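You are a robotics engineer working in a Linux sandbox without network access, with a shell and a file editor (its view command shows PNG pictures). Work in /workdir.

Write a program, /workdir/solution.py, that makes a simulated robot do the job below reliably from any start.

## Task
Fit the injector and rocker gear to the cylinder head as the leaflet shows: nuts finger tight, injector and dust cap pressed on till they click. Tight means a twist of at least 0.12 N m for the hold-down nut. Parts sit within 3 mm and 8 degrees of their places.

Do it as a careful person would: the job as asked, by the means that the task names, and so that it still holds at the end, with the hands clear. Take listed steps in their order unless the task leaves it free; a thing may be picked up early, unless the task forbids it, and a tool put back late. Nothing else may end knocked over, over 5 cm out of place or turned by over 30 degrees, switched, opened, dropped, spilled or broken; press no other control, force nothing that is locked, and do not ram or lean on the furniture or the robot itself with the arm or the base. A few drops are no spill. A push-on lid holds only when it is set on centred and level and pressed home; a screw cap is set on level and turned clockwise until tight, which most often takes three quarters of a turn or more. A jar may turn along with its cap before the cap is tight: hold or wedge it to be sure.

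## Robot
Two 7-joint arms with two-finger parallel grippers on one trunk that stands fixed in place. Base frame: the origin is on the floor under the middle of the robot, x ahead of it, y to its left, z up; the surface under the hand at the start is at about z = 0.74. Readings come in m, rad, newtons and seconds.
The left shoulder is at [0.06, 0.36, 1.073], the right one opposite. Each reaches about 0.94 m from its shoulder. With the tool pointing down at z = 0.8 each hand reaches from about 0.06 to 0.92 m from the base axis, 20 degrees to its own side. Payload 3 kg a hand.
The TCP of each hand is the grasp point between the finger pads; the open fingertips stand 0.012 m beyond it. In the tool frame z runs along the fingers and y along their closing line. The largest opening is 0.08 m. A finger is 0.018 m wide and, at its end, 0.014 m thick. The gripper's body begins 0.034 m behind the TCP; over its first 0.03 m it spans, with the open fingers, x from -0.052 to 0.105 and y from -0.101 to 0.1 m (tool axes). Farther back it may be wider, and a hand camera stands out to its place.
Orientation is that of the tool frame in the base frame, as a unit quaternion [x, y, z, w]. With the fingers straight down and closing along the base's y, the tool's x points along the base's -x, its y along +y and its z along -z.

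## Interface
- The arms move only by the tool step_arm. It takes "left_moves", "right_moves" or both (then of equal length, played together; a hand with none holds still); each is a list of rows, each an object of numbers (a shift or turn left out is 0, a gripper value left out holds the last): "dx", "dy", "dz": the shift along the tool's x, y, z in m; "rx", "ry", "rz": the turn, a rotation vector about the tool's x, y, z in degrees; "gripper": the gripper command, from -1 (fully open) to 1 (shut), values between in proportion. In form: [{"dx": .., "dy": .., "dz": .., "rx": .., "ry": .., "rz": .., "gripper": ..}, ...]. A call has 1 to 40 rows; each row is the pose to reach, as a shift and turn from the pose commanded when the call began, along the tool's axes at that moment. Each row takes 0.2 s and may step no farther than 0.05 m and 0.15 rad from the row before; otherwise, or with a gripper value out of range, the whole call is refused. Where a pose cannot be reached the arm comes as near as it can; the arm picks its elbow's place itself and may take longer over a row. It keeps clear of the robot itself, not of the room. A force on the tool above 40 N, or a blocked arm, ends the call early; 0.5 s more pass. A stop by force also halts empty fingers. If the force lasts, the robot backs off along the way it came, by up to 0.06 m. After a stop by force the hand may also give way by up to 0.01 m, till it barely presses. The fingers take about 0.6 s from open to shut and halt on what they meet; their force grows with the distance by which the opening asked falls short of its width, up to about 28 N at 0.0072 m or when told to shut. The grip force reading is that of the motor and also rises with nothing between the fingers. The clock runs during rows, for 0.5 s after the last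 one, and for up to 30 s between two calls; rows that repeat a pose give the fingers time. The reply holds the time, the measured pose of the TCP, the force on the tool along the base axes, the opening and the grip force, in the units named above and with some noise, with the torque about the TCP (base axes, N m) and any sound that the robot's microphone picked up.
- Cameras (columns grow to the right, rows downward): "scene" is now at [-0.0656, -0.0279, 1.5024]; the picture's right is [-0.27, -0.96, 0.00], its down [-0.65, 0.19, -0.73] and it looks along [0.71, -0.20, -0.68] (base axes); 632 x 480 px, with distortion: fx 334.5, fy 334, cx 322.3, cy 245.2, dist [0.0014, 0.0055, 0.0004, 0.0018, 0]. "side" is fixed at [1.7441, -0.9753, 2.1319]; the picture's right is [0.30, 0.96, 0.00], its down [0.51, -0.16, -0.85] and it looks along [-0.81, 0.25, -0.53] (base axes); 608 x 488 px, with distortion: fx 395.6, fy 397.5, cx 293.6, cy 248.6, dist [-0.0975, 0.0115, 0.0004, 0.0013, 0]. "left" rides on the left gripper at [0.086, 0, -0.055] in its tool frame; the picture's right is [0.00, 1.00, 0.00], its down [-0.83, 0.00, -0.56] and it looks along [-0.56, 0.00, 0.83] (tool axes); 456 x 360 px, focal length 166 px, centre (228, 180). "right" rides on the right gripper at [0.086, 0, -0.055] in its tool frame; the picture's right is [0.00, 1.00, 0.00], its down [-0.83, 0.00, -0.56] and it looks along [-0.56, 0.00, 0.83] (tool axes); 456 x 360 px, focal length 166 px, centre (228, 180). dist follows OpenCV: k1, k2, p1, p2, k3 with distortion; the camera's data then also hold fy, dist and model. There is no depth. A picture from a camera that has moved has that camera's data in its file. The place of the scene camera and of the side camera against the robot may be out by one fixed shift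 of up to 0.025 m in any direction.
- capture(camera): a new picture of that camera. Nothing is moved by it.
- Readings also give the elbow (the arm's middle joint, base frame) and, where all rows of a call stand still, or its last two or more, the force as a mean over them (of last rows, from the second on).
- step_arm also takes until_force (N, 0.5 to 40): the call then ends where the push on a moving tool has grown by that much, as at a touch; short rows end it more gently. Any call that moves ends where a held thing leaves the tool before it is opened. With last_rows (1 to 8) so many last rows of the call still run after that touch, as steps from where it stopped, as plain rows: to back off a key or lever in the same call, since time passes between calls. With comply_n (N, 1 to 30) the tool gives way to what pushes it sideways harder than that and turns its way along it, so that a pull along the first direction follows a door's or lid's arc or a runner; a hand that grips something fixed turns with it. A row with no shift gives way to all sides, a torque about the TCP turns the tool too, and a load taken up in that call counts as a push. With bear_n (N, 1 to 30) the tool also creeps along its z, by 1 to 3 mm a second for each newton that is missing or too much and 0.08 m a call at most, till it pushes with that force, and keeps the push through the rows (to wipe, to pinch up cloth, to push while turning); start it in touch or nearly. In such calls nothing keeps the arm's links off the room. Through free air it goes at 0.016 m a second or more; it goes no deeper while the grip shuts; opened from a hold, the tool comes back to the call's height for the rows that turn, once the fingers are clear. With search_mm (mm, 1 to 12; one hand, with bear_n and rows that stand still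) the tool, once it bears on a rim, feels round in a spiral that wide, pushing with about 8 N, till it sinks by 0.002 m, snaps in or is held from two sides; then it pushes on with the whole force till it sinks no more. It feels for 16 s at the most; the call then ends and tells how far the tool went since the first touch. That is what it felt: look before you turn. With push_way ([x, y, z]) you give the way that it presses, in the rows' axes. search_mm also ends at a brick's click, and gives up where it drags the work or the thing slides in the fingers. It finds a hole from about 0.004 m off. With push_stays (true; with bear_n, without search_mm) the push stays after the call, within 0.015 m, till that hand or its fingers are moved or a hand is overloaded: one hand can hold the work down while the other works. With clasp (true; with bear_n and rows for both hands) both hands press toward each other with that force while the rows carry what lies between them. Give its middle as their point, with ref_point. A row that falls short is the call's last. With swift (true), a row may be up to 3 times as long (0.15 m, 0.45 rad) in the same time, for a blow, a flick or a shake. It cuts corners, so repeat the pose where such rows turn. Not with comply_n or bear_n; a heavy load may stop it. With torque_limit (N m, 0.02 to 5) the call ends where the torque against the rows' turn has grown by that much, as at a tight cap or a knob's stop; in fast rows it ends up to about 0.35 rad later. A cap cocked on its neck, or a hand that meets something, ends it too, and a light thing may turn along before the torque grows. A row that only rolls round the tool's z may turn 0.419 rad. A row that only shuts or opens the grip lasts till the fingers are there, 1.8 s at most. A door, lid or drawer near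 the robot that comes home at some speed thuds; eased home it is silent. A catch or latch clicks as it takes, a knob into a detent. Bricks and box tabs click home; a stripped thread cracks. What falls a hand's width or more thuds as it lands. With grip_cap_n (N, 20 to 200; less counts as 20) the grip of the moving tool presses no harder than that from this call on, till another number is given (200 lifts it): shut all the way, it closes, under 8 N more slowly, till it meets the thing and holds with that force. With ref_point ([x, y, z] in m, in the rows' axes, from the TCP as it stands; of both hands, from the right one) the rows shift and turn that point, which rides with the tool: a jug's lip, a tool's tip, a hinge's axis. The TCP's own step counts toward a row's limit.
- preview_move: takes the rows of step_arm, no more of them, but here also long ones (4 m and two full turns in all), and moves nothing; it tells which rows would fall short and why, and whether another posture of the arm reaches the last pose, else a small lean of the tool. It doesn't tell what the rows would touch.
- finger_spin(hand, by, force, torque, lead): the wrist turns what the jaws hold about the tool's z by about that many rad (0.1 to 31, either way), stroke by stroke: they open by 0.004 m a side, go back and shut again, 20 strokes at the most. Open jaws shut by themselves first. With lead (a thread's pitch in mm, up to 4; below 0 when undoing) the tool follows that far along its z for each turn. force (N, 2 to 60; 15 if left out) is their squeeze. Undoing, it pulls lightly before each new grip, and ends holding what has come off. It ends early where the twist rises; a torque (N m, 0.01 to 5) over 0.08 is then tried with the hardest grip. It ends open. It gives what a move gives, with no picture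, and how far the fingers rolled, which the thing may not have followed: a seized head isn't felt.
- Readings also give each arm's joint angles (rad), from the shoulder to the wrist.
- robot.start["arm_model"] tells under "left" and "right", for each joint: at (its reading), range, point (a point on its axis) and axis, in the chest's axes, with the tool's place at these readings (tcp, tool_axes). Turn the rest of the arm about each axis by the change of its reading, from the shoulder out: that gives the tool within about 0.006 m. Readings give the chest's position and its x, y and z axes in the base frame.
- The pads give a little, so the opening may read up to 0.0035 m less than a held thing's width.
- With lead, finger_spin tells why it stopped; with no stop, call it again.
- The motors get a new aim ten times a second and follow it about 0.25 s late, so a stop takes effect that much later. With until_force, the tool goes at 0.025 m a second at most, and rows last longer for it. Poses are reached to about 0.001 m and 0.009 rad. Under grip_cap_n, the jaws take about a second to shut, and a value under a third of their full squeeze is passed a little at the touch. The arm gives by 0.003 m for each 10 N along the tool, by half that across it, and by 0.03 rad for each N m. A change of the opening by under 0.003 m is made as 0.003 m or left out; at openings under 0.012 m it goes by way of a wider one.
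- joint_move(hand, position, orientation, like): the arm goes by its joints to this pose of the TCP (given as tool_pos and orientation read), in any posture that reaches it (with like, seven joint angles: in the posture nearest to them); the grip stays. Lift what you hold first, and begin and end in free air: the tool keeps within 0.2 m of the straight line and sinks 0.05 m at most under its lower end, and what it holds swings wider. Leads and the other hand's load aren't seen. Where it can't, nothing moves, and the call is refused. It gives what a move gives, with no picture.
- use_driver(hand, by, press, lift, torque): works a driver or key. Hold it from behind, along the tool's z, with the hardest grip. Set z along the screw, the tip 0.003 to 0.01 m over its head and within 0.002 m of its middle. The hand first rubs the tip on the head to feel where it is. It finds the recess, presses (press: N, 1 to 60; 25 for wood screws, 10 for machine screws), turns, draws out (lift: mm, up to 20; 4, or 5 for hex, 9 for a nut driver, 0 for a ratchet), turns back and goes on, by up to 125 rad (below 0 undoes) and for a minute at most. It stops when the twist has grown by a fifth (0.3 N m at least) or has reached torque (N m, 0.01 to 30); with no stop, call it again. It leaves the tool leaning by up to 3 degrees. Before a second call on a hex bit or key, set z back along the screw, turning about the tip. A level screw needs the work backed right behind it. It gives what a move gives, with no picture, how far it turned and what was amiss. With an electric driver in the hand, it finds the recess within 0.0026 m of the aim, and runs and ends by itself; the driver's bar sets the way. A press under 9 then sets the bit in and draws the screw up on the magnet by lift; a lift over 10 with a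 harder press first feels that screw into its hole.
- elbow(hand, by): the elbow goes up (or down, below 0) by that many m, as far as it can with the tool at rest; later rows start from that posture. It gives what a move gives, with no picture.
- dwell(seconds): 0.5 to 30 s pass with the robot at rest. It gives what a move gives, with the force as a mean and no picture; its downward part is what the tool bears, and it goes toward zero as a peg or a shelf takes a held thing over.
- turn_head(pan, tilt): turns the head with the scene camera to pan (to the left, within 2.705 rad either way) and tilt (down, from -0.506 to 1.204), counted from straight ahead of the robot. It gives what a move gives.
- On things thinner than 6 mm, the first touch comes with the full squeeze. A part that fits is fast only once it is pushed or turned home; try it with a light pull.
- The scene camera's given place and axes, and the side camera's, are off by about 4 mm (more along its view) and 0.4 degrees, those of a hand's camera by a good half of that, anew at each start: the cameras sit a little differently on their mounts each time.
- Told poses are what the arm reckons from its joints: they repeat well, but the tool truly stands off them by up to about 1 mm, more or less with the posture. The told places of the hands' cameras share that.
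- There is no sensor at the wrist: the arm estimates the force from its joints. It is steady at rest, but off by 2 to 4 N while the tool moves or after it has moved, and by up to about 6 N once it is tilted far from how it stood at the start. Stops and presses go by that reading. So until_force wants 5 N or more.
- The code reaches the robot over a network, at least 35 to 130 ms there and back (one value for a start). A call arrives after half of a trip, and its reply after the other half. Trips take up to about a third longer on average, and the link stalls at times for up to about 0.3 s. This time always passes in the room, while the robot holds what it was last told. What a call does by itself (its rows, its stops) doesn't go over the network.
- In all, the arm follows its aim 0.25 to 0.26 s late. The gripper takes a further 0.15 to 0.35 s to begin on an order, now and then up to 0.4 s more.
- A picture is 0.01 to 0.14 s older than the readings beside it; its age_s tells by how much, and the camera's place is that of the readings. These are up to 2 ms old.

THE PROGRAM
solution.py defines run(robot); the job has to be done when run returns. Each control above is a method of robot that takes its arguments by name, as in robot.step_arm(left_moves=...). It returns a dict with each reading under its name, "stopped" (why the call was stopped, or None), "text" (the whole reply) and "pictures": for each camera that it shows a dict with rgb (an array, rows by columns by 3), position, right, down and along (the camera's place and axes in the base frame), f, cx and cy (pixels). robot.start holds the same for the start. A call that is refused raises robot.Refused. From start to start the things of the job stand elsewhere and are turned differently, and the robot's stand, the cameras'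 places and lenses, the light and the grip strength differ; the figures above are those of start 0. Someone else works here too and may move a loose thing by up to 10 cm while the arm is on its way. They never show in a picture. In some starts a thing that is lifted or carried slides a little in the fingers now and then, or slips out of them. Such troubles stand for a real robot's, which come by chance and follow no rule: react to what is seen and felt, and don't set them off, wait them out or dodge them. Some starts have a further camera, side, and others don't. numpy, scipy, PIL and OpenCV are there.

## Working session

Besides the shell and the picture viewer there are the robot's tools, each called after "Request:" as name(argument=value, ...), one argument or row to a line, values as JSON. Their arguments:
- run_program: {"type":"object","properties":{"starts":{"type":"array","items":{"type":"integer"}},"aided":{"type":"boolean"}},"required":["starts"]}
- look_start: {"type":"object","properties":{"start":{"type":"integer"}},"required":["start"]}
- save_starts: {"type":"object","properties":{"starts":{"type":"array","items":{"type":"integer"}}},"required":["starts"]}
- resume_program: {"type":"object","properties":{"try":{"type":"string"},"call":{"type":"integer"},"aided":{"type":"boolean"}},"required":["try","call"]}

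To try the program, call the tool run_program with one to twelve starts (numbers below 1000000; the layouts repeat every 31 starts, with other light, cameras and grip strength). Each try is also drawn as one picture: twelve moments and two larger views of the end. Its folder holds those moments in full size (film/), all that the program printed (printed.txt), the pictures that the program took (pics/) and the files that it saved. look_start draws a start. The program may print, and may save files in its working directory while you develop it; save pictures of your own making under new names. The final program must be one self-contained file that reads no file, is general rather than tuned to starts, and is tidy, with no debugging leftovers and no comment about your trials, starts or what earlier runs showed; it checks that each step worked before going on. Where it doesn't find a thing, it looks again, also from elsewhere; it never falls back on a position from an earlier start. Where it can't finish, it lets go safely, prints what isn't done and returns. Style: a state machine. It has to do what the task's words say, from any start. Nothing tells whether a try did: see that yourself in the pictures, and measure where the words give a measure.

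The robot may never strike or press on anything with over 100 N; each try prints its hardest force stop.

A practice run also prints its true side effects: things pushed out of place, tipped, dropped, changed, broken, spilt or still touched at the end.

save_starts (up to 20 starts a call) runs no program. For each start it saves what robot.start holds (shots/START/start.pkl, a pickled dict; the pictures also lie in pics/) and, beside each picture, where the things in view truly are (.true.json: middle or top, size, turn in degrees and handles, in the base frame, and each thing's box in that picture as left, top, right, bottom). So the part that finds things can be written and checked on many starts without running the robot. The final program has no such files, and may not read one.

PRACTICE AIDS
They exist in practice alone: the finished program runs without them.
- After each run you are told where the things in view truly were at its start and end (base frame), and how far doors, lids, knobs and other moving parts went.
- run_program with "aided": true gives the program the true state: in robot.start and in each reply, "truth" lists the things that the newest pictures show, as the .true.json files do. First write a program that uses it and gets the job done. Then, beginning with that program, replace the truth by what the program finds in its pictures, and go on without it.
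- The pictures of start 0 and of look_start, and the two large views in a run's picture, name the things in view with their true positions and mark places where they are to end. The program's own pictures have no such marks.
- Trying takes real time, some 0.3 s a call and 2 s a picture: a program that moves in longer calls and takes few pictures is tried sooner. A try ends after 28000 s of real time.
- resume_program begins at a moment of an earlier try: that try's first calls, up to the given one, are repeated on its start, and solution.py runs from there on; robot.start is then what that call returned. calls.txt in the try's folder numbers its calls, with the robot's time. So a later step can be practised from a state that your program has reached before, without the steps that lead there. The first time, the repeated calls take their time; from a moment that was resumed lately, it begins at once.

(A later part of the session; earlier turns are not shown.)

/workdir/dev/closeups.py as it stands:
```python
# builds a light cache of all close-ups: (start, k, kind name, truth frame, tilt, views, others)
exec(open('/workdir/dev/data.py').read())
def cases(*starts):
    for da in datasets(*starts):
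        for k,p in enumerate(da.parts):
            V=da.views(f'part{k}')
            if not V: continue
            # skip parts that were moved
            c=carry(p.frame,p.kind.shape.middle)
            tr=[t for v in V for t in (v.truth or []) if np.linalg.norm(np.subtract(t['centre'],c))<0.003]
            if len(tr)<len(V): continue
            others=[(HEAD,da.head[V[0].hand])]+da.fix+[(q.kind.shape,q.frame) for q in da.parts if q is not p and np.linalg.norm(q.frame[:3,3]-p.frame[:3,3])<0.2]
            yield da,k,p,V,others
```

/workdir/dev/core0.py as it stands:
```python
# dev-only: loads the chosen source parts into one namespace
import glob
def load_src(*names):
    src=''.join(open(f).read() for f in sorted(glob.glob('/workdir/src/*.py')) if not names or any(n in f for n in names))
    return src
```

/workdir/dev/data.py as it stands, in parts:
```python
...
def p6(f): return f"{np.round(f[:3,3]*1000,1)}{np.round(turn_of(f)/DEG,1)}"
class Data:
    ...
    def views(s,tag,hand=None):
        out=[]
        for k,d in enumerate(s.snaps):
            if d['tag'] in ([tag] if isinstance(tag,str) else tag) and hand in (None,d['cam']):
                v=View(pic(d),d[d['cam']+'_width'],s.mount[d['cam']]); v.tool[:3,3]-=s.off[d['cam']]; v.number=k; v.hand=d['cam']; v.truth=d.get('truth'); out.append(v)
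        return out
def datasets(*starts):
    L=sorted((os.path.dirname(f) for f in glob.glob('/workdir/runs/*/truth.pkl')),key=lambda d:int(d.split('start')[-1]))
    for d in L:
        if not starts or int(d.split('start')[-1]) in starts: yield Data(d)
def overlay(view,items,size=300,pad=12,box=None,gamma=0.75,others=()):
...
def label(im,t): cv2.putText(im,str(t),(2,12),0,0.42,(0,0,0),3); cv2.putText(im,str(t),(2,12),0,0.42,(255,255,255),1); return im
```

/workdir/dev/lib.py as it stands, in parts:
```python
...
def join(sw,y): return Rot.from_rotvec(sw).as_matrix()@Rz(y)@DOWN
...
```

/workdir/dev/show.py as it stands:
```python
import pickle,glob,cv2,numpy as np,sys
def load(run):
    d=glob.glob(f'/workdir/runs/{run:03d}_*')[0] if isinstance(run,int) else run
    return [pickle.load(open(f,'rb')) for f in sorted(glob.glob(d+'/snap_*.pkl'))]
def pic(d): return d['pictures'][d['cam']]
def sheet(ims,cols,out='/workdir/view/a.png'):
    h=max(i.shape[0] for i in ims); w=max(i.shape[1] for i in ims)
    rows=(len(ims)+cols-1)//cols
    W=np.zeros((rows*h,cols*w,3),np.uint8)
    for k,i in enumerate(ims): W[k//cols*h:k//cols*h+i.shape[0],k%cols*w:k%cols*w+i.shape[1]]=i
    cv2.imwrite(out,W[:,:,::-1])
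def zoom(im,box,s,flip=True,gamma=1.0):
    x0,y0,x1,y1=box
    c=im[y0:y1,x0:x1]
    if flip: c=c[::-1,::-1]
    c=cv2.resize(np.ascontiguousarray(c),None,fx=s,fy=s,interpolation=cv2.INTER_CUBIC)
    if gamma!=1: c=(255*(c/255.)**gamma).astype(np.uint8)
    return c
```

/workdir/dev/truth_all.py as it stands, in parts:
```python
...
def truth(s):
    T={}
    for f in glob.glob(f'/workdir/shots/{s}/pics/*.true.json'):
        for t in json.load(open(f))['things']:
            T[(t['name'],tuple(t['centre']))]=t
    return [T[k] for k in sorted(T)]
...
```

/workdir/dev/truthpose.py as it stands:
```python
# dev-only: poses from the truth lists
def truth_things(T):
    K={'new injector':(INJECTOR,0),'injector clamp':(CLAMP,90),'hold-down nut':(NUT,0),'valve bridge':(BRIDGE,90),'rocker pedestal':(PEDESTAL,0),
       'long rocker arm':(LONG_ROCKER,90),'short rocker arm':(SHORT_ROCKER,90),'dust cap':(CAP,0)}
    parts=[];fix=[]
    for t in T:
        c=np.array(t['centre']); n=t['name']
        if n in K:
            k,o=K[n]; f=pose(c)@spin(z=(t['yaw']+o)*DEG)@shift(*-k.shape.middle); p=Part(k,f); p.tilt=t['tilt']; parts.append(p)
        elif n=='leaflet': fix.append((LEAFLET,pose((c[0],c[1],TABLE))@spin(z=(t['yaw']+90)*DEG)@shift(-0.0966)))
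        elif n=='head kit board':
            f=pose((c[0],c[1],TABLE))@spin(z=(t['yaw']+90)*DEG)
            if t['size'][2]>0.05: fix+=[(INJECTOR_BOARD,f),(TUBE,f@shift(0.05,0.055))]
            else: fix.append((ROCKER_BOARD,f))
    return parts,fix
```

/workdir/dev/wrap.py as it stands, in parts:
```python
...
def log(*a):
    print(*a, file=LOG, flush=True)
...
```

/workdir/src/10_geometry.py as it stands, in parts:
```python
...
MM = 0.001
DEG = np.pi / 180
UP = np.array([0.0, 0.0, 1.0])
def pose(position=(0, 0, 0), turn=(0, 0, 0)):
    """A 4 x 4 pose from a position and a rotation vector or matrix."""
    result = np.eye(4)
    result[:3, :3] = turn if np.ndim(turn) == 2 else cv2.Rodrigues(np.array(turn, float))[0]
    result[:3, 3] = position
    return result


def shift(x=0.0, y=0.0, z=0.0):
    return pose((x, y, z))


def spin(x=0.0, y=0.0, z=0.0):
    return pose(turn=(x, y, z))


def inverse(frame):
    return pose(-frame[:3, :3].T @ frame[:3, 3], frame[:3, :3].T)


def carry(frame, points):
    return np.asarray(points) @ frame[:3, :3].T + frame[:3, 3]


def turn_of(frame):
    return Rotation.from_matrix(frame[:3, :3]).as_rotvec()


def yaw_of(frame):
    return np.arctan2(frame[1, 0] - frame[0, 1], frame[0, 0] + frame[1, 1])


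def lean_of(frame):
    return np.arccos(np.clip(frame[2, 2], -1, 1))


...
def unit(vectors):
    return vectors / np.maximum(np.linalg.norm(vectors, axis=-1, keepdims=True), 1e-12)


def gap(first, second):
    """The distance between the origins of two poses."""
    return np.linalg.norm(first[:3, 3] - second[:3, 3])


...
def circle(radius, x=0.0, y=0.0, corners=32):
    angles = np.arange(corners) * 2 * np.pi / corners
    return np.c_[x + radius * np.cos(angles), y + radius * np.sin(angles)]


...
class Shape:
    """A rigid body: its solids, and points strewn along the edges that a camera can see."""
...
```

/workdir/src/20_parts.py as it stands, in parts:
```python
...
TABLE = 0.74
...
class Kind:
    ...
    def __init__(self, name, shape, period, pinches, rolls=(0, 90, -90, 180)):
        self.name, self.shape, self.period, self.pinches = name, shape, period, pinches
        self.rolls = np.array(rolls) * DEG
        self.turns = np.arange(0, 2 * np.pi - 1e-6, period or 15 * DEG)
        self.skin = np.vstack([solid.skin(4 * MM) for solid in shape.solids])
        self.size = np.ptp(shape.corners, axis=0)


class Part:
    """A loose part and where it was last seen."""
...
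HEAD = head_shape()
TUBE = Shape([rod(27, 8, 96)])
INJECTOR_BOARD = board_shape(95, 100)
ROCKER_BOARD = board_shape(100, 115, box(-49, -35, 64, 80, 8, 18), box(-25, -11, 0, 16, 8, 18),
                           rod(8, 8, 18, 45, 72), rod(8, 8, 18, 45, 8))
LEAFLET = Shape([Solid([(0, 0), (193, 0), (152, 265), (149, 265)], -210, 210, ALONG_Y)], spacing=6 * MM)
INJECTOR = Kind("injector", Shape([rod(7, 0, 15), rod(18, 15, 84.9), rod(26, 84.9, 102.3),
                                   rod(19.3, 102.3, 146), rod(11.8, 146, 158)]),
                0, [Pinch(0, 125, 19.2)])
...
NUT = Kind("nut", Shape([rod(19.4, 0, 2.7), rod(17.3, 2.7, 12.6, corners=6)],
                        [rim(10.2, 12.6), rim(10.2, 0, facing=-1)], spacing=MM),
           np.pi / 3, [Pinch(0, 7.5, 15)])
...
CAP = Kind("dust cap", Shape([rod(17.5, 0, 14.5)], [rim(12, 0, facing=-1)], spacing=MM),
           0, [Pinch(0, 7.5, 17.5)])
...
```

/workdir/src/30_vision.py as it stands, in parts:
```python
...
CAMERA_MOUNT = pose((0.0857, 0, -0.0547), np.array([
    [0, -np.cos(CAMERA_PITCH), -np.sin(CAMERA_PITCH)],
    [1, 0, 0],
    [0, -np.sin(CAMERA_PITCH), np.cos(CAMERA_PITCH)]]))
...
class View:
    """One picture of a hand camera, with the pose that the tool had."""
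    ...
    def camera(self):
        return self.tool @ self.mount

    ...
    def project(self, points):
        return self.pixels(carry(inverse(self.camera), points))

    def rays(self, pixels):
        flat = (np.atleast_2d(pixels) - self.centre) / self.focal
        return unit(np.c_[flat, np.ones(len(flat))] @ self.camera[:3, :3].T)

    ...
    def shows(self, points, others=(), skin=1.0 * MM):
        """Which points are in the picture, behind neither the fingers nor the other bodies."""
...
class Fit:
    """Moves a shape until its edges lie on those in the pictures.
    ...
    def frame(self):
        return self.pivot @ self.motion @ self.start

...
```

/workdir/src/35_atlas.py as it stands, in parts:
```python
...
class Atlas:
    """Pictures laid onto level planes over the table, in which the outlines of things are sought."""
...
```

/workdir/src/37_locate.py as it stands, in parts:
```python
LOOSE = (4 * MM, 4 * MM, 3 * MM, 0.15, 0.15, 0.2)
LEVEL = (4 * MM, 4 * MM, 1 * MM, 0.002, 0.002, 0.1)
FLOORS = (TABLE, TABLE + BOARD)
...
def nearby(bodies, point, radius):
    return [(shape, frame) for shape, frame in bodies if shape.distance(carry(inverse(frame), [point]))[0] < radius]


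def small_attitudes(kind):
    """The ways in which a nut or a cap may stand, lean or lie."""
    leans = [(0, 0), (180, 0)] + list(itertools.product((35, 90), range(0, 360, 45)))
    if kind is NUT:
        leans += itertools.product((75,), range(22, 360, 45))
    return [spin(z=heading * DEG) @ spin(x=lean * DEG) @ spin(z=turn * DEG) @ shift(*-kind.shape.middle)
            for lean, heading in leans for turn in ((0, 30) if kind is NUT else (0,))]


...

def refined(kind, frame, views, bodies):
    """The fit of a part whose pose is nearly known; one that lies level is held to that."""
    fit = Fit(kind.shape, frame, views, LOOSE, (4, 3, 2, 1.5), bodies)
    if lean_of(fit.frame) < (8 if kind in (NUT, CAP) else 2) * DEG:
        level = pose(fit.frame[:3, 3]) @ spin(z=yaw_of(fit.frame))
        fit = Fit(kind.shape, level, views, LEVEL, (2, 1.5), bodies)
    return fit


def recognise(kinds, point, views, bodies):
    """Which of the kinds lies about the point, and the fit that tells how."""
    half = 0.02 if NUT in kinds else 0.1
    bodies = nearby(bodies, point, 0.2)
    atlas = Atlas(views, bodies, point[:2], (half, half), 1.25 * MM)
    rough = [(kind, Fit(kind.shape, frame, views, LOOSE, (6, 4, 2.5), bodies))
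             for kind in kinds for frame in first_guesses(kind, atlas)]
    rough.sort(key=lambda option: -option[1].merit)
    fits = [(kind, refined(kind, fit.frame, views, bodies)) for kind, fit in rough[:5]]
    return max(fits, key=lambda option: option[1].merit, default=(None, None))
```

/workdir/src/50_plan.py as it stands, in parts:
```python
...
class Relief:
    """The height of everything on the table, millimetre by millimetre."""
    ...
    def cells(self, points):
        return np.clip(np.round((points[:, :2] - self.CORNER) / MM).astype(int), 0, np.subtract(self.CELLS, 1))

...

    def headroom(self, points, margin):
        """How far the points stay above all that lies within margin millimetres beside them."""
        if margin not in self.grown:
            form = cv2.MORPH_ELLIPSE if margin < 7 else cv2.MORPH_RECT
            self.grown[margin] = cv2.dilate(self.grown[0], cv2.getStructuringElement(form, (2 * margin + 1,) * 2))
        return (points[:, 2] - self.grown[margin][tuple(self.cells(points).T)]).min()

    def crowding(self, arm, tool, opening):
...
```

```bash
cd /workdir && cp /tmp/a.txt /tmp/a_old.txt && cat > dev/t_nut0.py <<'E'
exec(open('/workdir/dev/closeups.py').read())
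import pickle
C=[]
for da,k,p,V,others in cases():
    if p.kind in (NUT,CAP):
        for v in V: v.truth=None
        C.append((da.start,k,p.kind.name,p.frame,p.tilt,[(v.tool,v.mount,v.rgb.astype(np.uint8),v.focal,v.centre) for v in V],[(n,f) for s,f in others for n,q in dict(HEAD=HEAD,LEAFLET=LEAFLET,TUBE=TUBE,INJ=INJECTOR.shape,A=INJECTOR_BOARD,B=ROCKER_BOARD).items() if q is s]))
pickle.dump(C,open('/workdir/dev/small.pkl','wb'))
E
python3 dev/t_nut0.py; cat > dev/small.py <<'E'
exec(open('/workdir/dev/data.py').read())
def smalls():
    SH=dict(HEAD=HEAD,LEAFLET=LEAFLET,TUBE=TUBE,INJ=INJECTOR.shape,A=INJECTOR_BOARD,B=ROCKER_BOARD)
    for s,k,name,f,tilt,vs,oth in pickle.load(open('/workdir/dev/small.pkl','rb')):
        V=[]
        for tool,mount,rgb,focal,centre in vs:
            c=tool@CAMERA_MOUNT
            V.append(View(dict(position=c[:3,3],right=c[:3,0],down=c[:3,1],along=c[:3,2],rgb=rgb,f=focal,cx=centre[0]+.5,cy=centre[1]+.5),0.08,mount))
        p=Part(NUT if name=='nut' else CAP,f); p.tilt=tilt
        yield s,k,p,V,[(SH[n],g) for n,g in oth]
E
cat > dev/t_nut1.py <<'E'
exec(open('/workdir/dev/small.py').read())
ims=[];S=[]
for s,k,p,V,oth in smalls():
    if p.kind is NUT and p.tilt==0:
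        f=max((Fit(NUT.shape,p.frame@spin(z=a*DEG),V,LEVEL,(3,2,1.5),oth) for a in (0,30)),key=lambda f:f.merit); S.append(f.support)
    if p.kind is NUT and (s,k) in [(0,8),(0,9),(1,9),(2,8),(10,8),(11,10),(17,8),(19,8),(26,10),(4,8)]:
        for v in V:
            q=v.project(p.middle).round().astype(int); c=v.rgb[q[1]-24:q[1]+24,q[0]-24:q[0]+24]
            y=np.log((c[...,1]+12)/(c[...,2]+12))
            ims.append(label(np.vstack([cv2.resize(np.clip(c*1.3,0,255).astype(np.uint8),None,fx=2.9,fy=2.9,interpolation=cv2.INTER_CUBIC),cv2.resize(np.dstack([np.clip(y*220,0,255)]*3).astype(np.uint8),None,fx=2.9,fy=2.9)]),f'{s} {k}'))
print(np.percentile(S,[0,5,25,50,75,100])); sheet(ims,10)
E
python3 dev/t_nut1.py
```

```text
[0.2  0.42 0.51 0.56 0.6  0.7 ]
```

View /workdir/view/a.png

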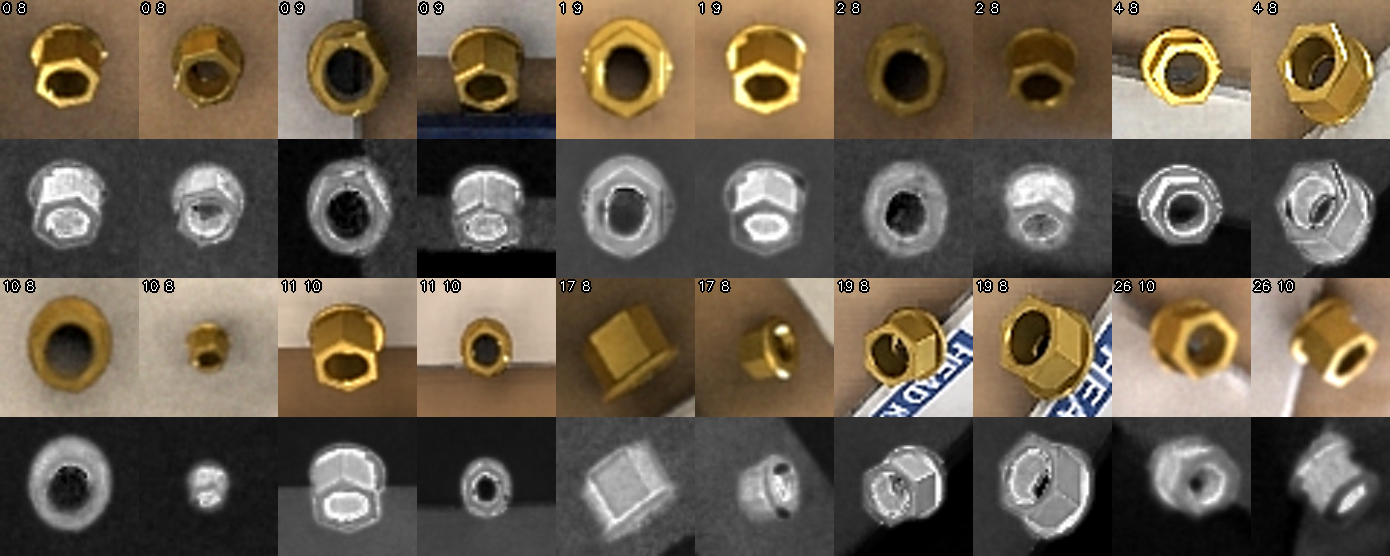

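```bash
cd /workdir && python3 - <<'E'
s=open('src/37_locate.py').read()
i=s.index('def small_attitudes'); j=s.index('def refined')
s=s[:i]+'''def yellow_outline(view, point):
    """The convex outline of the yellow patch that lies nearest to the point in a picture."""
    pixel = view.project(point)
    radius = int(28 * MM * view.focal / np.linalg.norm(view.camera[:3, 3] - point))
    corner = np.round(pixel).astype(int) - radius
    if not view.shows(point[None])[0]:
        return None
    patch = cv2.getRectSubPix(view.smooth, (2 * radius + 1,) * 2, (corner + radius).astype(float))
    tint = np.log((patch[..., 1] + 12) / (patch[..., 2] + 12))
    ground = np.percentile(np.r_[tint[0], tint[-1], tint[:, 0], tint[:, -1]], 75)
    contrast = np.percentile(tint, 97) - ground
    yellow = (tint > ground + max(0.35 * contrast, 0.12)).astype(np.uint8)
    outlines = [cv2.convexHull(contour)[:, 0] + corner
                for contour in cv2.findContours(yellow, cv2.RETR_EXTERNAL, cv2.CHAIN_APPROX_NONE)[0]]
    outlines = [outline.astype(np.float32) for outline in outlines]
    return min((outline for outline in outlines if cv2.contourArea(outline) > (0.35 * radius) ** 2),
               key=lambda outline: np.linalg.norm(centroid(outline) - pixel), default=None)


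def centroid(outline):
    moments = cv2.moments(outline)
    return np.array([moments["m10"], moments["m01"]]) / moments["m00"]


def yellow_middle(views, point):
    """Where the lines of sight to the yellow thing near the point cross."""
    firmness = np.diag([1e-4, 1e-4, 0.01])
    pull = firmness @ point
    for view in views:
        outline = yellow_outline(view, point)
        if outline is not None:
            ray = view.rays(centroid(outline))[0]
            across = np.eye(3) - np.outer(ray, ray)
            firmness, pull = firmness + across, pull + across @ view.camera[:3, 3]
    return np.linalg.solve(firmness, pull)


def small_attitudes(kind):
    """The ways in which a nut or a cap may stand, lean or lie."""
    leans = [(0, 0), (180, 0), *itertools.product((33, 103 if kind is NUT else 90), range(0, 360, 30))]
    return [spin(z=heading * DEG) @ spin(x=lean * DEG) @ spin(z=turn * DEG) @ shift(*-kind.shape.middle)
            for lean, heading in leans for turn in ((0, 20, 40) if kind is NUT else (0,))]


'''+s[j:]
i=s.index('def recognise')
s=s[:i]+'''def recognise(kinds, point, views, bodies):
    """Which of the kinds lies about the point, and the fit that tells how."""
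    bodies = nearby(bodies, point, 0.2)
    if NUT in kinds:
        middle = pose(yellow_middle(views, yellow_middle(views, point)))
        guesses = [(kind, middle @ attitude) for kind in kinds for attitude in small_attitudes(kind)]
    else:
        atlas = Atlas(views, bodies, point[:2], (0.1, 0.1), 1.5 * MM)
        guesses = [(kind, frame) for kind in kinds for roll in kind.rolls
                   for frame in atlas.outlines(kind.shape, np.arange(0, kind.period, 6 * DEG), 2, roll, FLOORS)]
    rough = [(kind, Fit(kind.shape, frame, views, LOOSE, kind.reaches, bodies)) for kind, frame in guesses]
    rough.sort(key=lambda option: -option[1].merit)
    fits = [(kind, refined(kind, fit.frame, views, bodies)) for kind, fit in rough[:5]]
    return max(fits, key=lambda option: option[1].merit, default=(None, None))
'''
s=s.replace("fit = Fit(kind.shape, frame, views, LOOSE, (4, 3, 2, 1.5), bodies)","fit = Fit(kind.shape, frame, views, LOOSE, kind.reaches + (1.5,), bodies)")
open('src/37_locate.py','w').write(s)
s=open('src/20_parts.py').read()
s=s.replace("        self.size = np.ptp(shape.corners, axis=0)\n","        self.size = np.ptp(shape.corners, axis=0)\n        self.reaches = (3, 2, 2) if self.size.max() < 0.03 else (6, 4, 2.5)\n")
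open('src/20_parts.py','w').write(s)
E
cat > dev/t_nut2.py <<'E'
exec(open('/workdir/dev/small.py').read())
rng=np.random.default_rng(0); n=0; R={}; E=[]
for i,(s,k,p,V,oth) in enumerate(smalls()):
    if i%2!=int(sys.argv[1]): continue
    c=p.middle+np.r_[rng.uniform(-0.008,0.008,2),0]
    m=yellow_middle(V,yellow_middle(V,c))-p.middle; E.append(m*1000)
    kind,fit=recognise((NUT,CAP),c,V,[o for o in oth if o[0] not in (INJECTOR_BOARD,ROCKER_BOARD)])
    e=(carry(fit.frame,kind.shape.middle)-p.middle)*1000; lean=lean_of(fit.frame)/DEG
    bad=kind is not p.kind or np.abs(e).max()>2 or abs(lean-p.tilt)>6
    R[s,k]=(kind.name,fit.frame,fit.support); n+=1
    if bad: print('BAD',s,k,p.kind.name,'->',kind.name,'mid',m*1000,'e',e,f'lean {lean:.0f}/{p.tilt} sup {fit.support:.2f}',flush=True)
print(n,np.mean(E,0),np.std(E,0))
pickle.dump(R,open(f'/workdir/dev/loc_small{sys.argv[1]}.pkl','wb'))
E
time (python3 dev/t_nut2.py 0 > /tmp/a.txt & python3 dev/t_nut2.py 1 > /tmp/b.txt; wait); cat /tmp/a.txt /tmp/b.txt | head -40
```

```text
BAD 3 10 nut -> nut mid [-0.25  0.67 -4.47] e [-0.43  0.49 -4.27] lean 24/0 sup 0.49
BAD 6 9 nut -> nut mid [-0.95 -1.47 -4.74] e [ 0.02 -0.68 -2.03] lean 0/0 sup 0.55
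BAD 10 7 dust cap -> dust cap mid [-0.89 -1.29  0.57] e [-0.86  0.52  1.18] lean 176/0 sup 0.57
BAD 15 7 dust cap -> dust cap mid [ 0.1  -0.59 -2.45] e [ 0.36 -0.15 -2.19] lean 0/0 sup 0.77
BAD 21 9 nut -> nut mid [-0.55  0.18 -3.37] e [-0.61  1.37 -1.87] lean 8/0 sup 0.50
BAD 24 7 dust cap -> dust cap mid [-0.93 -0.23  1.46] e [-0.5   1.   -0.37] lean 13/0 sup 0.67
BAD 26 10 nut -> nut mid [ 1.7   1.83 -5.11] e [ 0.43  2.74 -2.12] lean 33/38 sup 0.41
BAD 29 8 nut -> nut mid [-0.12 -0.41 -2.32] e [ 0.07 -0.24 -1.05] lean 17/0 sup 0.50
61 [-0.27  0.03 -1.1 ] [0.71 0.78 1.7 ]
BAD 6 8 nut -> nut mid [ 0.36  0.97 -5.83] e [ 0.3   0.48 -2.49] lean 0/0 sup 0.46
BAD 7 10 nut -> nut mid [ 0.37 -0.21  0.23] e [ 0.01 -0.51  2.06] lean 0/0 sup 0.56
BAD 10 8 nut -> nut mid [-1.04  0.34 -0.67] e [-0.69  0.15  2.98] lean 0/0 sup 0.50
BAD 11 10 nut -> nut mid [1.09 0.22 3.7 ] e [-0.57  1.41  1.7 ] lean 16/0 sup 0.56
BAD 26 7 dust cap -> dust cap mid [-0.05  2.1  -0.43] e [-0.64  2.17 -1.09] lean 0/0 sup 0.53
BAD 26 9 nut -> nut mid [ 3.25 -0.66 -7.58] e [ 4.12 -1.29 -5.21] lean 176/0 sup 0.43
60 [-0.06  0.15 -1.51] [0.67 0.73 1.74]
real	1m56.186s
user	3m50.033s
sys	0m0.488s
```

```bash
cd /workdir && cat > dev/t_nut3.py <<'E'
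exec(open('/workdir/dev/small.py').read())
R={**pickle.load(open('/workdir/dev/loc_small0.pkl','rb')),**pickle.load(open('/workdir/dev/loc_small1.pkl','rb'))}
W=eval(sys.argv[1]); ims=[[],[]]
for s,k,p,V,oth in smalls():
    if (s,k) in W:
        name,f,_=R[s,k]; sh=NUT.shape if name=='nut' else CAP.shape
        r=[unit(v.camera[:3,3]-p.middle) for v in V]; print(s,k,[round(np.linalg.norm(v.camera[:3,3]-p.middle),2) for v in V],round(np.arccos(r[0]@r[1])/DEG),end=' | ')
        for j,v in enumerate(V):
            q=v.project(p.middle).round().astype(int)
            ims[j].append(label(overlay(v,[(sh,f)],170,box=(q[0]-20,q[1]-20,q[0]+20,q[1]+20)),f'{s} {k}'))
sheet(ims[0]+ims[1],len(ims[0]))
E
python3 dev/t_nut3.py "[(3,10),(10,7),(24,7),(29,8),(11,10),(26,9),(26,10),(6,8)]"
```

```text
3 10 [np.float64(0.12), np.float64(0.12)] 40 | 6 8 [np.float64(0.12), np.float64(0.12)] 39 | 10 7 [np.float64(0.12), np.float64(0.13)] 37 | 11 10 [np.float64(0.12), np.float64(0.21)] 39 | 24 7 [np.float64(0.13), np.float64(0.13)] 37 | 26 9 [np.float64(0.12), np.float64(0.15)] 42 | 26 10 [np.float64(0.12), np.float64(0.12)] 41 | 29 8 [np.float64(0.12), np.float64(0.12)] 40 | 
```

View /workdir/view/a.png

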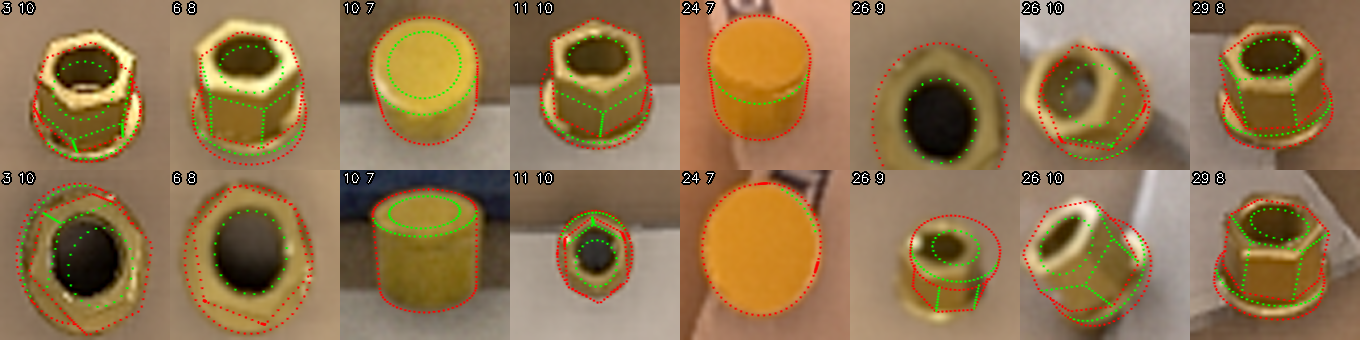

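```bash
cd /workdir && python3 - <<'E'
exec(open('/workdir/dev/data.py').read())
for da in datasets(26,6,3):
    out=[]
    for k,d in enumerate(da.snaps):
        v=View(pic(d),0.08,CAMERA_MOUNT); h=d['cam']
        t=pose(d[h+'_tool_pos'],Rotation.from_quat(d[h+'_orientation']).as_matrix())
        e=(v.tool[:3,3]-t[:3,3]-da.off[h])*1000; r=np.linalg.norm(turn_of(inverse(t)@v.tool))/DEG
        out.append(f"{d['tag'][-2:]}:{np.linalg.norm(e):.1f}/{r:.1f}")
    print(da.start,' '.join(out)); print(pic(d).keys(), [(h,(da.mount[h][:3,3]-CAMERA_MOUNT[:3,3])*1000,p6(da.head[h])) for h in da.mount])
E
```

```text
3 ey:0.3/0.1 ey:0.1/0.1 ey:1.1/0.1 ey:0.1/0.1 ey:0.9/0.2 ey:0.2/0.1 ey:0.1/0.1 ey:0.3/0.1 ey:0.7/0.1 ey:1.2/0.1 te:0.4/0.0 te:0.2/0.1 te:0.3/0.1 te:0.4/0.1 te:0.6/0.1 te:0.4/0.2 te:0.3/0.1 te:0.2/0.1 te:0.3/0.0 te:0.4/0.0 10:0.6/0.1 10:0.5/0.1 t0:0.7/0.1 t0:0.2/0.1 t7:0.4/0.2 t7:0.6/0.1 t8:0.7/0.1 t8:0.8/0.1 t6:0.3/0.0 t6:0.5/0.1 t9:0.4/0.1 t9:0.9/0.1 t2:0.3/0.1 t2:0.2/0.1 t5:0.4/0.1 t5:0.9/0.2 t4:0.4/0.1 t4:0.3/0.1 t1:0.2/0.1 t1:0.3/0.0 t3:0.4/0.1 t3:1.1/0.1
dict_keys(['position', 'right', 'down', 'along', 'f', 'cx', 'cy', 'age_s', 'rgb']) [('left', array([-2.48, -0.26,  1.52]), '[640.4  -9.9 738.9][-0.1 -0.1 -0.1]'), ('right', array([ 1.33,  2.89, -2.78]), '[640.5  -9.9 739.9][ 0.  -0.1  0.1]')]
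6 ey:0.5/0.2 ey:0.5/0.1 ey:1.1/0.1 ey:0.4/0.1 ey:0.1/0.1 ey:1.7/0.3 ey:0.1/0.1 ey:0.4/0.1 ey:0.5/0.1 ey:1.1/0.3 te:0.2/0.1 te:0.3/0.1 te:0.3/0.1 te:0.6/0.0 te:0.1/0.1 te:0.1/0.0 te:0.4/0.1 te:0.2/0.1 te:0.4/0.2 te:0.8/0.1 10:0.2/0.1 10:1.0/0.1 t0:0.4/0.0 t0:0.8/0.1 t8:0.3/0.1 t8:0.2/0.1 t6:0.5/0.1 t6:0.5/0.1 t2:0.9/0.1 t2:0.6/0.1 t1:0.3/0.1 t1:0.4/0.1 t5:0.2/0.1 t5:0.3/0.1 t3:0.1/0.1 t3:0.2/0.0 t4:0.2/0.1 t4:0.2/0.0 t7:0.3/0.1 t7:0.4/0.1 t9:0.5/0.1 t9:0.1/0.1
dict_keys(['position', 'right', 'down', 'along', 'f', 'cx', 'cy', 'age_s', 'rgb']) [('left', array([-3.57,  5.11,  6.58]), '[ 640.2 -109.9  739.5][-0.1  0.   0.1]'), ('right', array([ 2.77, -0.38, -6.26]), '[ 640.4 -110.5  739.9][-0.  -0.  -0.1]')]
26 ey:0.5/0.2 ey:0.2/0.1 ey:0.7/0.1 ey:0.1/0.1 ey:0.0/0.1 ey:0.5/0.2 ey:0.3/0.2 ey:0.2/0.2 ey:0.3/0.1 ey:0.3/0.2 te:0.3/0.1 te:0.4/0.2 te:0.2/0.1 te:0.3/0.2 te:0.6/0.2 te:0.5/0.2 te:0.3/0.2 te:0.1/0.2 te:0.6/0.3 te:0.6/0.2 t7:0.5/0.2 t7:0.3/0.2 t0:0.4/0.2 t0:0.7/0.3 t6:0.3/0.2 t6:0.2/0.2 t8:0.4/0.2 t8:0.3/0.2 10:0.5/0.1 10:0.3/0.1 t2:0.6/0.1 t2:0.6/0.2 t5:0.3/0.1 t5:0.4/0.2 t3:0.5/0.1 t3:0.4/0.1 t1:0.2/0.1 t1:0.5/0.1 t9:0.7/0.1 t9:0.4/0.2 t4:0.2/0.2 t4:0.4/0.2
dict_keys(['position', 'right', 'down', 'along', 'f', 'cx', 'cy', 'age_s', 'rgb']) [('left', array([0.14, 3.63, 4.91]), '[637.6 -60.1 739.8][-0.  -0.2 -0.1]'), ('right', array([-1.24,  1.96,  5.8 ]), '[636.7 -62.2 740.1][ 0.1 -0.1 -0. ]')]
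```

```bash
cd /workdir && python3 - <<'E'
exec(open('/workdir/dev/data.py').read())
for da in datasets():
    o=[]
    for h in ('left','right'):
        V=da.views(('calibrate','survey'),h)
        f=Fit(HEAD,da.head[h],V,(1e-5,)*6,(1.5,)); o.append(f"{da.head[h][:2,3]*1000} {f.support:.2f} f={V[0].focal:.0f}")
    print(da.start,*o,end=' | ' if da.start%2==0 else '\n')
da=next(datasets(26)); V=da.views('calibrate','right')
sheet([overlay(v,[(HEAD,da.head['right'])],440) for v in V[:3]],3)
E
```

```text
0 [ 639.82 -209.98] 0.65 f=166 [ 639.97 -209.88] 0.71 f=166 | 1 [690.01 -59.77] 0.62 f=166 [689.42 -58.67] 0.67 f=166
2 [690.06 -60.25] 0.58 f=166 [690.16 -59.48] 0.60 f=166 | 3 [640.35  -9.9 ] 0.68 f=166 [640.47  -9.85] 0.64 f=166
4 [ 689.73 -160.05] 0.69 f=166 [ 689.95 -159.43] 0.68 f=166 | 5 [639.43  -9.7 ] 0.66 f=166 [639.67  -9.79] 0.67 f=166
6 [ 640.18 -109.89] 0.57 f=166 [ 640.43 -110.49] 0.63 f=166 | 7 [ 639.85 -110.85] 0.63 f=166 [ 639.99 -110.48] 0.70 f=166
8 [639.91  39.63] 0.60 f=166 [640.25  39.95] 0.52 f=166 | 9 [ 639.91 -110.26] 0.67 f=166 [ 639.52 -110.04] 0.55 f=166
10 [640.01 -10.8 ] 0.56 f=166 [640.41 -10.27] 0.65 f=166 | 11 [639.62  39.86] 0.67 f=166 [639.85  39.93] 0.65 f=166
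12 [ 639.94 -209.97] 0.64 f=166 [ 640.35 -210.21] 0.71 f=166 | 13 [ 640.52 -209.51] 0.66 f=166 [ 640.43 -209.55] 0.69 f=166
14 [ 640.61 -309.76] 0.59 f=166 [ 640.57 -309.22] 0.64 f=166 | 15 [690.14 -60.02] 0.67 f=166 [690.02 -59.29] 0.68 f=166
16 [640.04  -9.5 ] 0.64 f=166 [639.72  -9.05] 0.71 f=166 | 17 [ 690.47 -359.64] 0.62 f=166 [ 690.51 -359.28] 0.62 f=166
18 [ 740.49 -110.28] 0.53 f=166 [ 739.94 -109.95] 0.66 f=166 | 19 [ 639.32 -110.22] 0.67 f=166 [ 640.18 -109.5 ] 0.70 f=166
20 [ 690.33 -159.66] 0.66 f=166 [ 689.92 -160.19] 0.60 f=166 | 21 [ 689.92 -160.  ] 0.66 f=166 [ 690.97 -159.54] 0.67 f=166
22 [640.04 -61.25] 0.66 f=166 [640.4  -59.93] 0.69 f=166 | 23 [ 640.48 -159.67] 0.66 f=166 [ 640.68 -159.56] 0.63 f=166
24 [ 639.92 -159.88] 0.49 f=166 [ 639.26 -159.55] 0.64 f=166 | 25 [ 640.12 -109.44] 0.66 f=166 [ 640.94 -110.34] 0.65 f=166
26 [637.61 -60.13] 0.33 f=166 [636.66 -62.23] 0.39 f=166 | 27 [690.33  39.94] 0.66 f=166 [690.3   39.94] 0.62 f=166
28 [690.15 -59.49] 0.57 f=166 [690.62 -59.46] 0.55 f=166 | 29 [ 640.05 -109.45] 0.67 f=166 [ 639.86 -108.7 ] 0.69 f=166
30 [ 640.7 -109.7] 0.54 f=166 [ 641.48 -110.82] 0.69 f=166 | 
```

View /workdir/view/a.png

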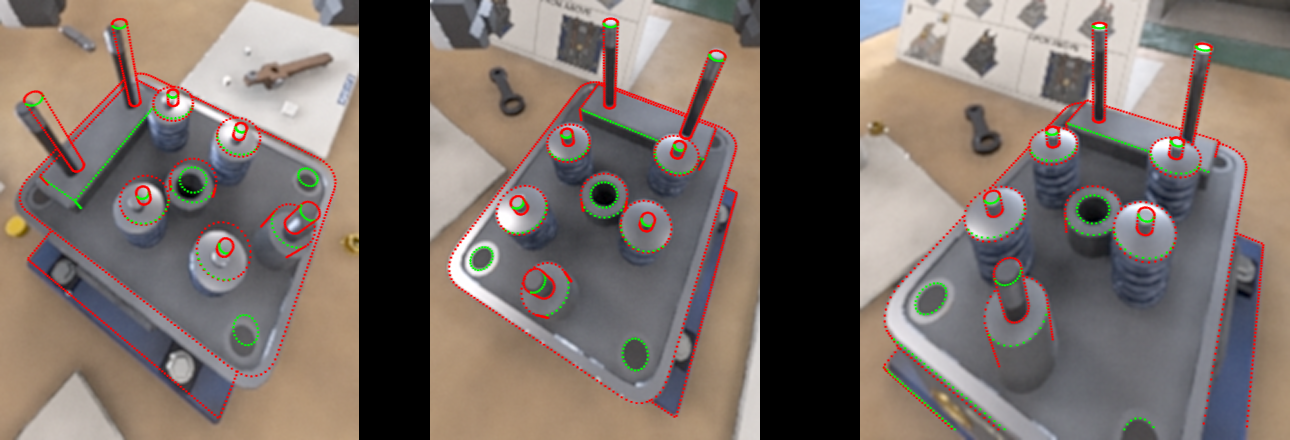

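```bash
cd /workdir && cat >> src/37_locate.py <<'E'


def calibrated_head(head, views):
    """Fits the mount of the camera that took the views, together with the head's pose."""
    mount, results = views[0].mount, []
    for offset in np.vstack([np.zeros(3), 4 * MM * np.eye(3), -4 * MM * np.eye(3)]):
        mount[:] = shift(*offset) @ CAMERA_MOUNT
        fit = Fit(HEAD, head, views, (5 * MM, 5 * MM, 0.5 * MM, 0.001, 0.001, 0.03),
                  (10, 8, 6, 4, 3, 2, 1.5, 1.5), mount_spread=(3 * MM,) * 3 + (0.005,) * 3)
        results.append((fit.support, fit.frame, mount.copy()))
        if fit.support > 0.52:
            break
    support, head, mount[:] = max(results, key=lambda result: result[0])
    return head, support
E
cat > dev/recal.py <<'E'
exec(open('/workdir/dev/data.py').read())
rng=np.random.default_rng(1)
for da in datasets(*map(int,sys.argv[1:])):
    t=pickle.load(open(da.dir+'/truth.pkl','rb')); o=[]
    for k,h in enumerate(('left','right')):
        V=da.views(('calibrate','survey'),h); t0=time.time(); old=da.mount[h].copy()
        h0=pose(np.r_[np.round(da.head[h][:2,3],2)+rng.normal(0,0.003,2),TABLE])
        f,s=calibrated_head(h0,V)
        t['head'][k]=f; t['mount'][k]=da.mount[h]; o.append(f"{s:.2f} {np.abs(f[:2,3]-np.round(f[:2,3],2)).max()*1000:.1f} dm {gap(old,da.mount[h])*1000:.1f} {time.time()-t0:.0f}s")
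    print(da.start,*o,end=' | '); pickle.dump(t,open(da.dir+'/truth.pkl','wb'))
E
(python3 dev/recal.py $(seq 0 15) > /tmp/a.txt & python3 dev/recal.py $(seq 16 30) > /tmp/b.txt; wait); cat /tmp/a.txt /tmp/b.txt
```

```text
0 0.65 0.2 dm 0.0 1s 0.70 0.1 dm 0.0 1s | 1 0.62 0.2 dm 0.0 1s 0.67 1.3 dm 0.0 1s | 2 0.58 0.3 dm 0.0 1s 0.60 0.5 dm 0.0 1s | 3 0.68 0.4 dm 0.0 1s 0.64 0.5 dm 0.0 1s | 4 0.69 0.3 dm 0.1 1s 0.68 0.6 dm 0.0 1s | 5 0.66 0.6 dm 0.0 1s 0.67 0.3 dm 0.1 1s | 6 0.63 0.2 dm 1.7 3s 0.63 0.5 dm 0.0 1s | 7 0.63 0.8 dm 0.0 1s 0.70 0.5 dm 0.0 1s | 8 0.60 0.3 dm 0.2 1s 0.52 0.2 dm 0.2 1s | 9 0.67 0.3 dm 0.0 1s 0.55 0.5 dm 0.0 1s | 10 0.56 0.8 dm 0.0 1s 0.65 0.4 dm 0.0 1s | 11 0.67 0.3 dm 0.1 1s 0.65 0.1 dm 0.2 1s | 12 0.64 0.1 dm 0.0 1s 0.71 0.4 dm 0.0 1s | 13 0.66 0.5 dm 0.0 1s 0.69 0.4 dm 0.0 1s | 14 0.60 0.5 dm 0.2 1s 0.65 0.9 dm 0.2 1s | 15 0.69 0.2 dm 1.8 1s 0.68 0.7 dm 0.4 1s | 16 0.64 0.4 dm 0.1 1s 0.72 1.0 dm 0.2 1s | 17 0.63 0.4 dm 0.1 1s 0.62 0.7 dm 0.2 1s | 18 0.53 0.6 dm 0.2 1s 0.66 0.1 dm 0.0 1s | 19 0.68 0.6 dm 0.1 1s 0.70 0.4 dm 0.3 1s | 20 0.66 0.5 dm 0.2 1s 0.60 0.2 dm 0.1 1s | 21 0.66 0.1 dm 0.1 1s 0.67 0.8 dm 0.2 1s | 22 0.66 1.3 dm 0.1 1s 0.69 0.4 dm 0.1 1s | 23 0.66 0.4 dm 0.1 1s 0.63 0.5 dm 0.1 1s | 24 0.49 0.2 dm 0.5 5s 0.65 0.7 dm 0.3 1s | 25 0.66 0.7 dm 0.1 1s 0.65 0.8 dm 0.2 1s | 26 0.55 0.3 dm 4.2 1s 0.59 0.7 dm 4.9 1s | 27 0.66 0.2 dm 0.3 1s 0.62 0.2 dm 0.1 1s | 28 0.57 0.5 dm 0.2 1s 0.56 0.4 dm 0.2 1s | 29 0.67 0.5 dm 0.1 1s 0.70 1.2 dm 0.1 1s | 30 0.54 0.6 dm 0.2 1s 0.69 1.4 dm 0.1 1s | 
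```

```bash
cd /workdir && python3 - <<'E'
s=open('src/37_locate.py').read()
s=s.replace('''        if fit.support > 0.52:
            break
''','')
i=s.index('def yellow_middle'); j=s.index('def calibrated_head')
s=s[:i]+'''def crossing(lines, height, firmly):
    """The point nearest to the lines of sight, held to about that height."""
    firmness = np.diag([1e-6, 1e-6, firmly]) + sum(np.eye(3) - np.outer(ray, ray) for _, ray in lines)
    return np.linalg.solve(firmness, firmly * height * UP + sum(eye - ray * (ray @ eye) for eye, ray in lines))


def small_guesses(kind, point, views, relief):
    """The ways in which a nut or a cap about the point may stand, lie or lean on an edge."""
    outlines = [(view, yellow_outline(view, point)) for view in views]
    lines = [(view.camera[:3, 3], view.rays(centroid(outline))[0]) for view, outline in outlines if outline is not None]
    if not lines:
        return
    middle, headings = crossing(lines, point[2], 0.02), range(0, 360, 30)
    leans = [(0, 0, 1.0), (180, 0, 0.8)] + [(103 if kind is NUT else 90, heading, 0.9) for heading in headings]
    if np.ptp(relief.heights(middle + np.c_[circle(10 * MM), np.zeros(32)])) > 3 * MM:
        leans += [(33, heading, 0.9) for heading in headings]
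    for (lean, heading, odds), turn in itertools.product(leans, (0, 20, 40) if kind is NUT else (0,)):
        attitude = spin(z=heading * DEG) @ spin(x=lean * DEG) @ spin(z=turn * DEG) @ shift(*-kind.shape.middle)
        height = middle[2] - relief.headroom(middle + carry(attitude, kind.skin) * (0.7, 0.7, 1), 0)
        spread = {0: LEVEL, 180: LEVEL, 33: (*LEVEL[:2], 1.5 * MM, *LOOSE[3:])}.get(lean, LEVEL[:3] + LOOSE[3:])
        yield pose(crossing(lines, height, 100)) @ attitude, spread, odds


def large_guesses(kind, atlas):
    for roll in kind.rolls:
        for frame in atlas.outlines(kind.shape, np.arange(0, kind.period, 6 * DEG), 2, roll, FLOORS):
            yield frame, LOOSE, 0.85 if roll else 1.0


def refined(kind, frame, views, bodies):
    """The fit of a part whose pose is nearly known; one that stands level is held to that."""
    reaches = (kind.reaches[0] + 2, *kind.reaches, 1.5)
    upright = kind.is_small and lean_of(frame) < 2 * DEG
    fit = Fit(kind.shape, frame, views, LEVEL if upright else LOOSE, reaches, bodies)
    if lean_of(fit.frame) < 2 * DEG:
        fit = Fit(kind.shape, pose(fit.frame[:3, 3]) @ spin(z=yaw_of(fit.frame)), views, LEVEL, (2, 1.5), bodies)
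    return fit


def recognise(kinds, point, views, bodies):
    """Which of the kinds lies about the point, and the fit that tells how."""
    bodies = nearby(bodies, point, 0.15)
    if kinds[0].is_small:
        relief = Relief(bodies)
        guesses = [(kind, *guess) for kind in kinds for guess in small_guesses(kind, point, views, relief)]
    else:
        atlas = Atlas(views, [body for body in bodies if body[0] not in BOARDS], point[:2], (0.1, 0.1), 1.5 * MM)
        guesses = [(kind, *guess) for kind in kinds for guess in large_guesses(kind, atlas)]
    fits = [(kind, Fit(kind.shape, frame, views, spread, (*kind.reaches, 1.5), bodies), odds)
            for kind, frame, spread, odds in guesses]
    return max(fits, key=lambda option: option[1].merit * option[2], default=(None, None))[:2]


'''+s[j:]
s=s.replace("LEVEL = (4 * MM, 4 * MM, 1 * MM, 0.002, 0.002, 0.1)","LEVEL = (4 * MM, 4 * MM, 0.4 * MM, 0.002, 0.002, 0.2)")
open('src/37_locate.py','w').write(s)
s=open('src/20_parts.py').read()
s=s.replace("        self.reaches = (3, 2, 2) if self.size.max() < 0.03 else (6, 4, 2.5)\n","        self.is_small = self.size.max() < 0.03\n        self.reaches = (3, 2) if self.is_small else (6, 4, 3, 2)\n")
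s=s.replace("LEAFLET = Shape(","BOARDS = (INJECTOR_BOARD, ROCKER_BOARD)\nLEAFLET = Shape(")
open('src/20_parts.py','w').write(s)
s=open('src/50_plan.py').read()
s=s.replace('''    def headroom(self, points, margin):
        """How far the points stay above all that lies within margin millimetres beside them."""
        if margin not in self.grown:
            form = cv2.MORPH_ELLIPSE if margin < 7 else cv2.MORPH_RECT
            self.grown[margin] = cv2.dilate(self.grown[0], cv2.getStructuringElement(form, (2 * margin + 1,) * 2))
        return (points[:, 2] - self.grown[margin][tuple(self.cells(points).T)]).min()
''','''    def heights(self, points, margin=0):
        """The height of the highest thing within margin millimetres beside each point."""
        if margin not in self.grown:
            form = cv2.MORPH_ELLIPSE if margin < 7 else cv2.MORPH_RECT
            self.grown[margin] = cv2.dilate(self.grown[0], cv2.getStructuringElement(form, (2 * margin + 1,) * 2))
        return self.grown[margin][tuple(self.cells(points).T)]

    def headroom(self, points, margin):
        return (points[:, 2] - self.heights(points, margin)).min()
''')
open('src/50_plan.py','w').write(s)
s=open('dev/t_nut2.py').read()
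s=s.replace("    m=yellow_middle(V,yellow_middle(V,c))-p.middle; E.append(m*1000)\n","").replace("[o for o in oth if o[0] not in (INJECTOR_BOARD,ROCKER_BOARD)]","oth").replace("'mid',m*1000,","").replace("    bad=kind","    E.append(np.r_[e,fit.support])\n    bad=kind").replace("print(n,","print(n,np.sort(np.array(E)[:,3])[:5],")
open('dev/t_nut2.py','w').write(s)
E
python3 dev/t_nut0.py; time (python3 dev/t_nut2.py 0 > /tmp/a.txt & python3 dev/t_nut2.py 1 > /tmp/b.txt; wait); cat /tmp/a.txt /tmp/b.txt | head -40;  python3 dev/t_nut3.py "[(14,7),(21,7),(23,7),(17,8),(26,10),(4,8),(9,9),(19,8)]"
```

```text
61 [0.4  0.41 0.42 0.44 0.44] [-0.15  0.08 -0.32  0.61] [0.46 0.52 0.49 0.1 ]
BAD 6 8 nut -> nut e [-1.26  2.06 -0.81] lean 0/0 sup 0.34
60 [0.34 0.39 0.44 0.45 0.45] [-0.03  0.12 -0.35  0.57] [0.46 0.57 0.49 0.08]
4 8 [np.float64(0.12), np.float64(0.12)] 41 | 9 9 [np.float64(0.13), np.float64(0.16)] 40 | 14 7 [np.float64(0.13), np.float64(0.21)] 41 | 17 8 [np.float64(0.12), np.float64(0.16)] 46 | 19 8 [np.float64(0.13), np.float64(0.13)] 36 | 21 7 [np.float64(0.12), np.float64(0.21)] 37 | 23 7 [np.float64(0.13), np.float64(0.13)] 35 | 26 10 [np.float64(0.12), np.float64(0.12)] 40 | 
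real	1m9.093s
user	2m8.455s
sys	0m0.461s
```

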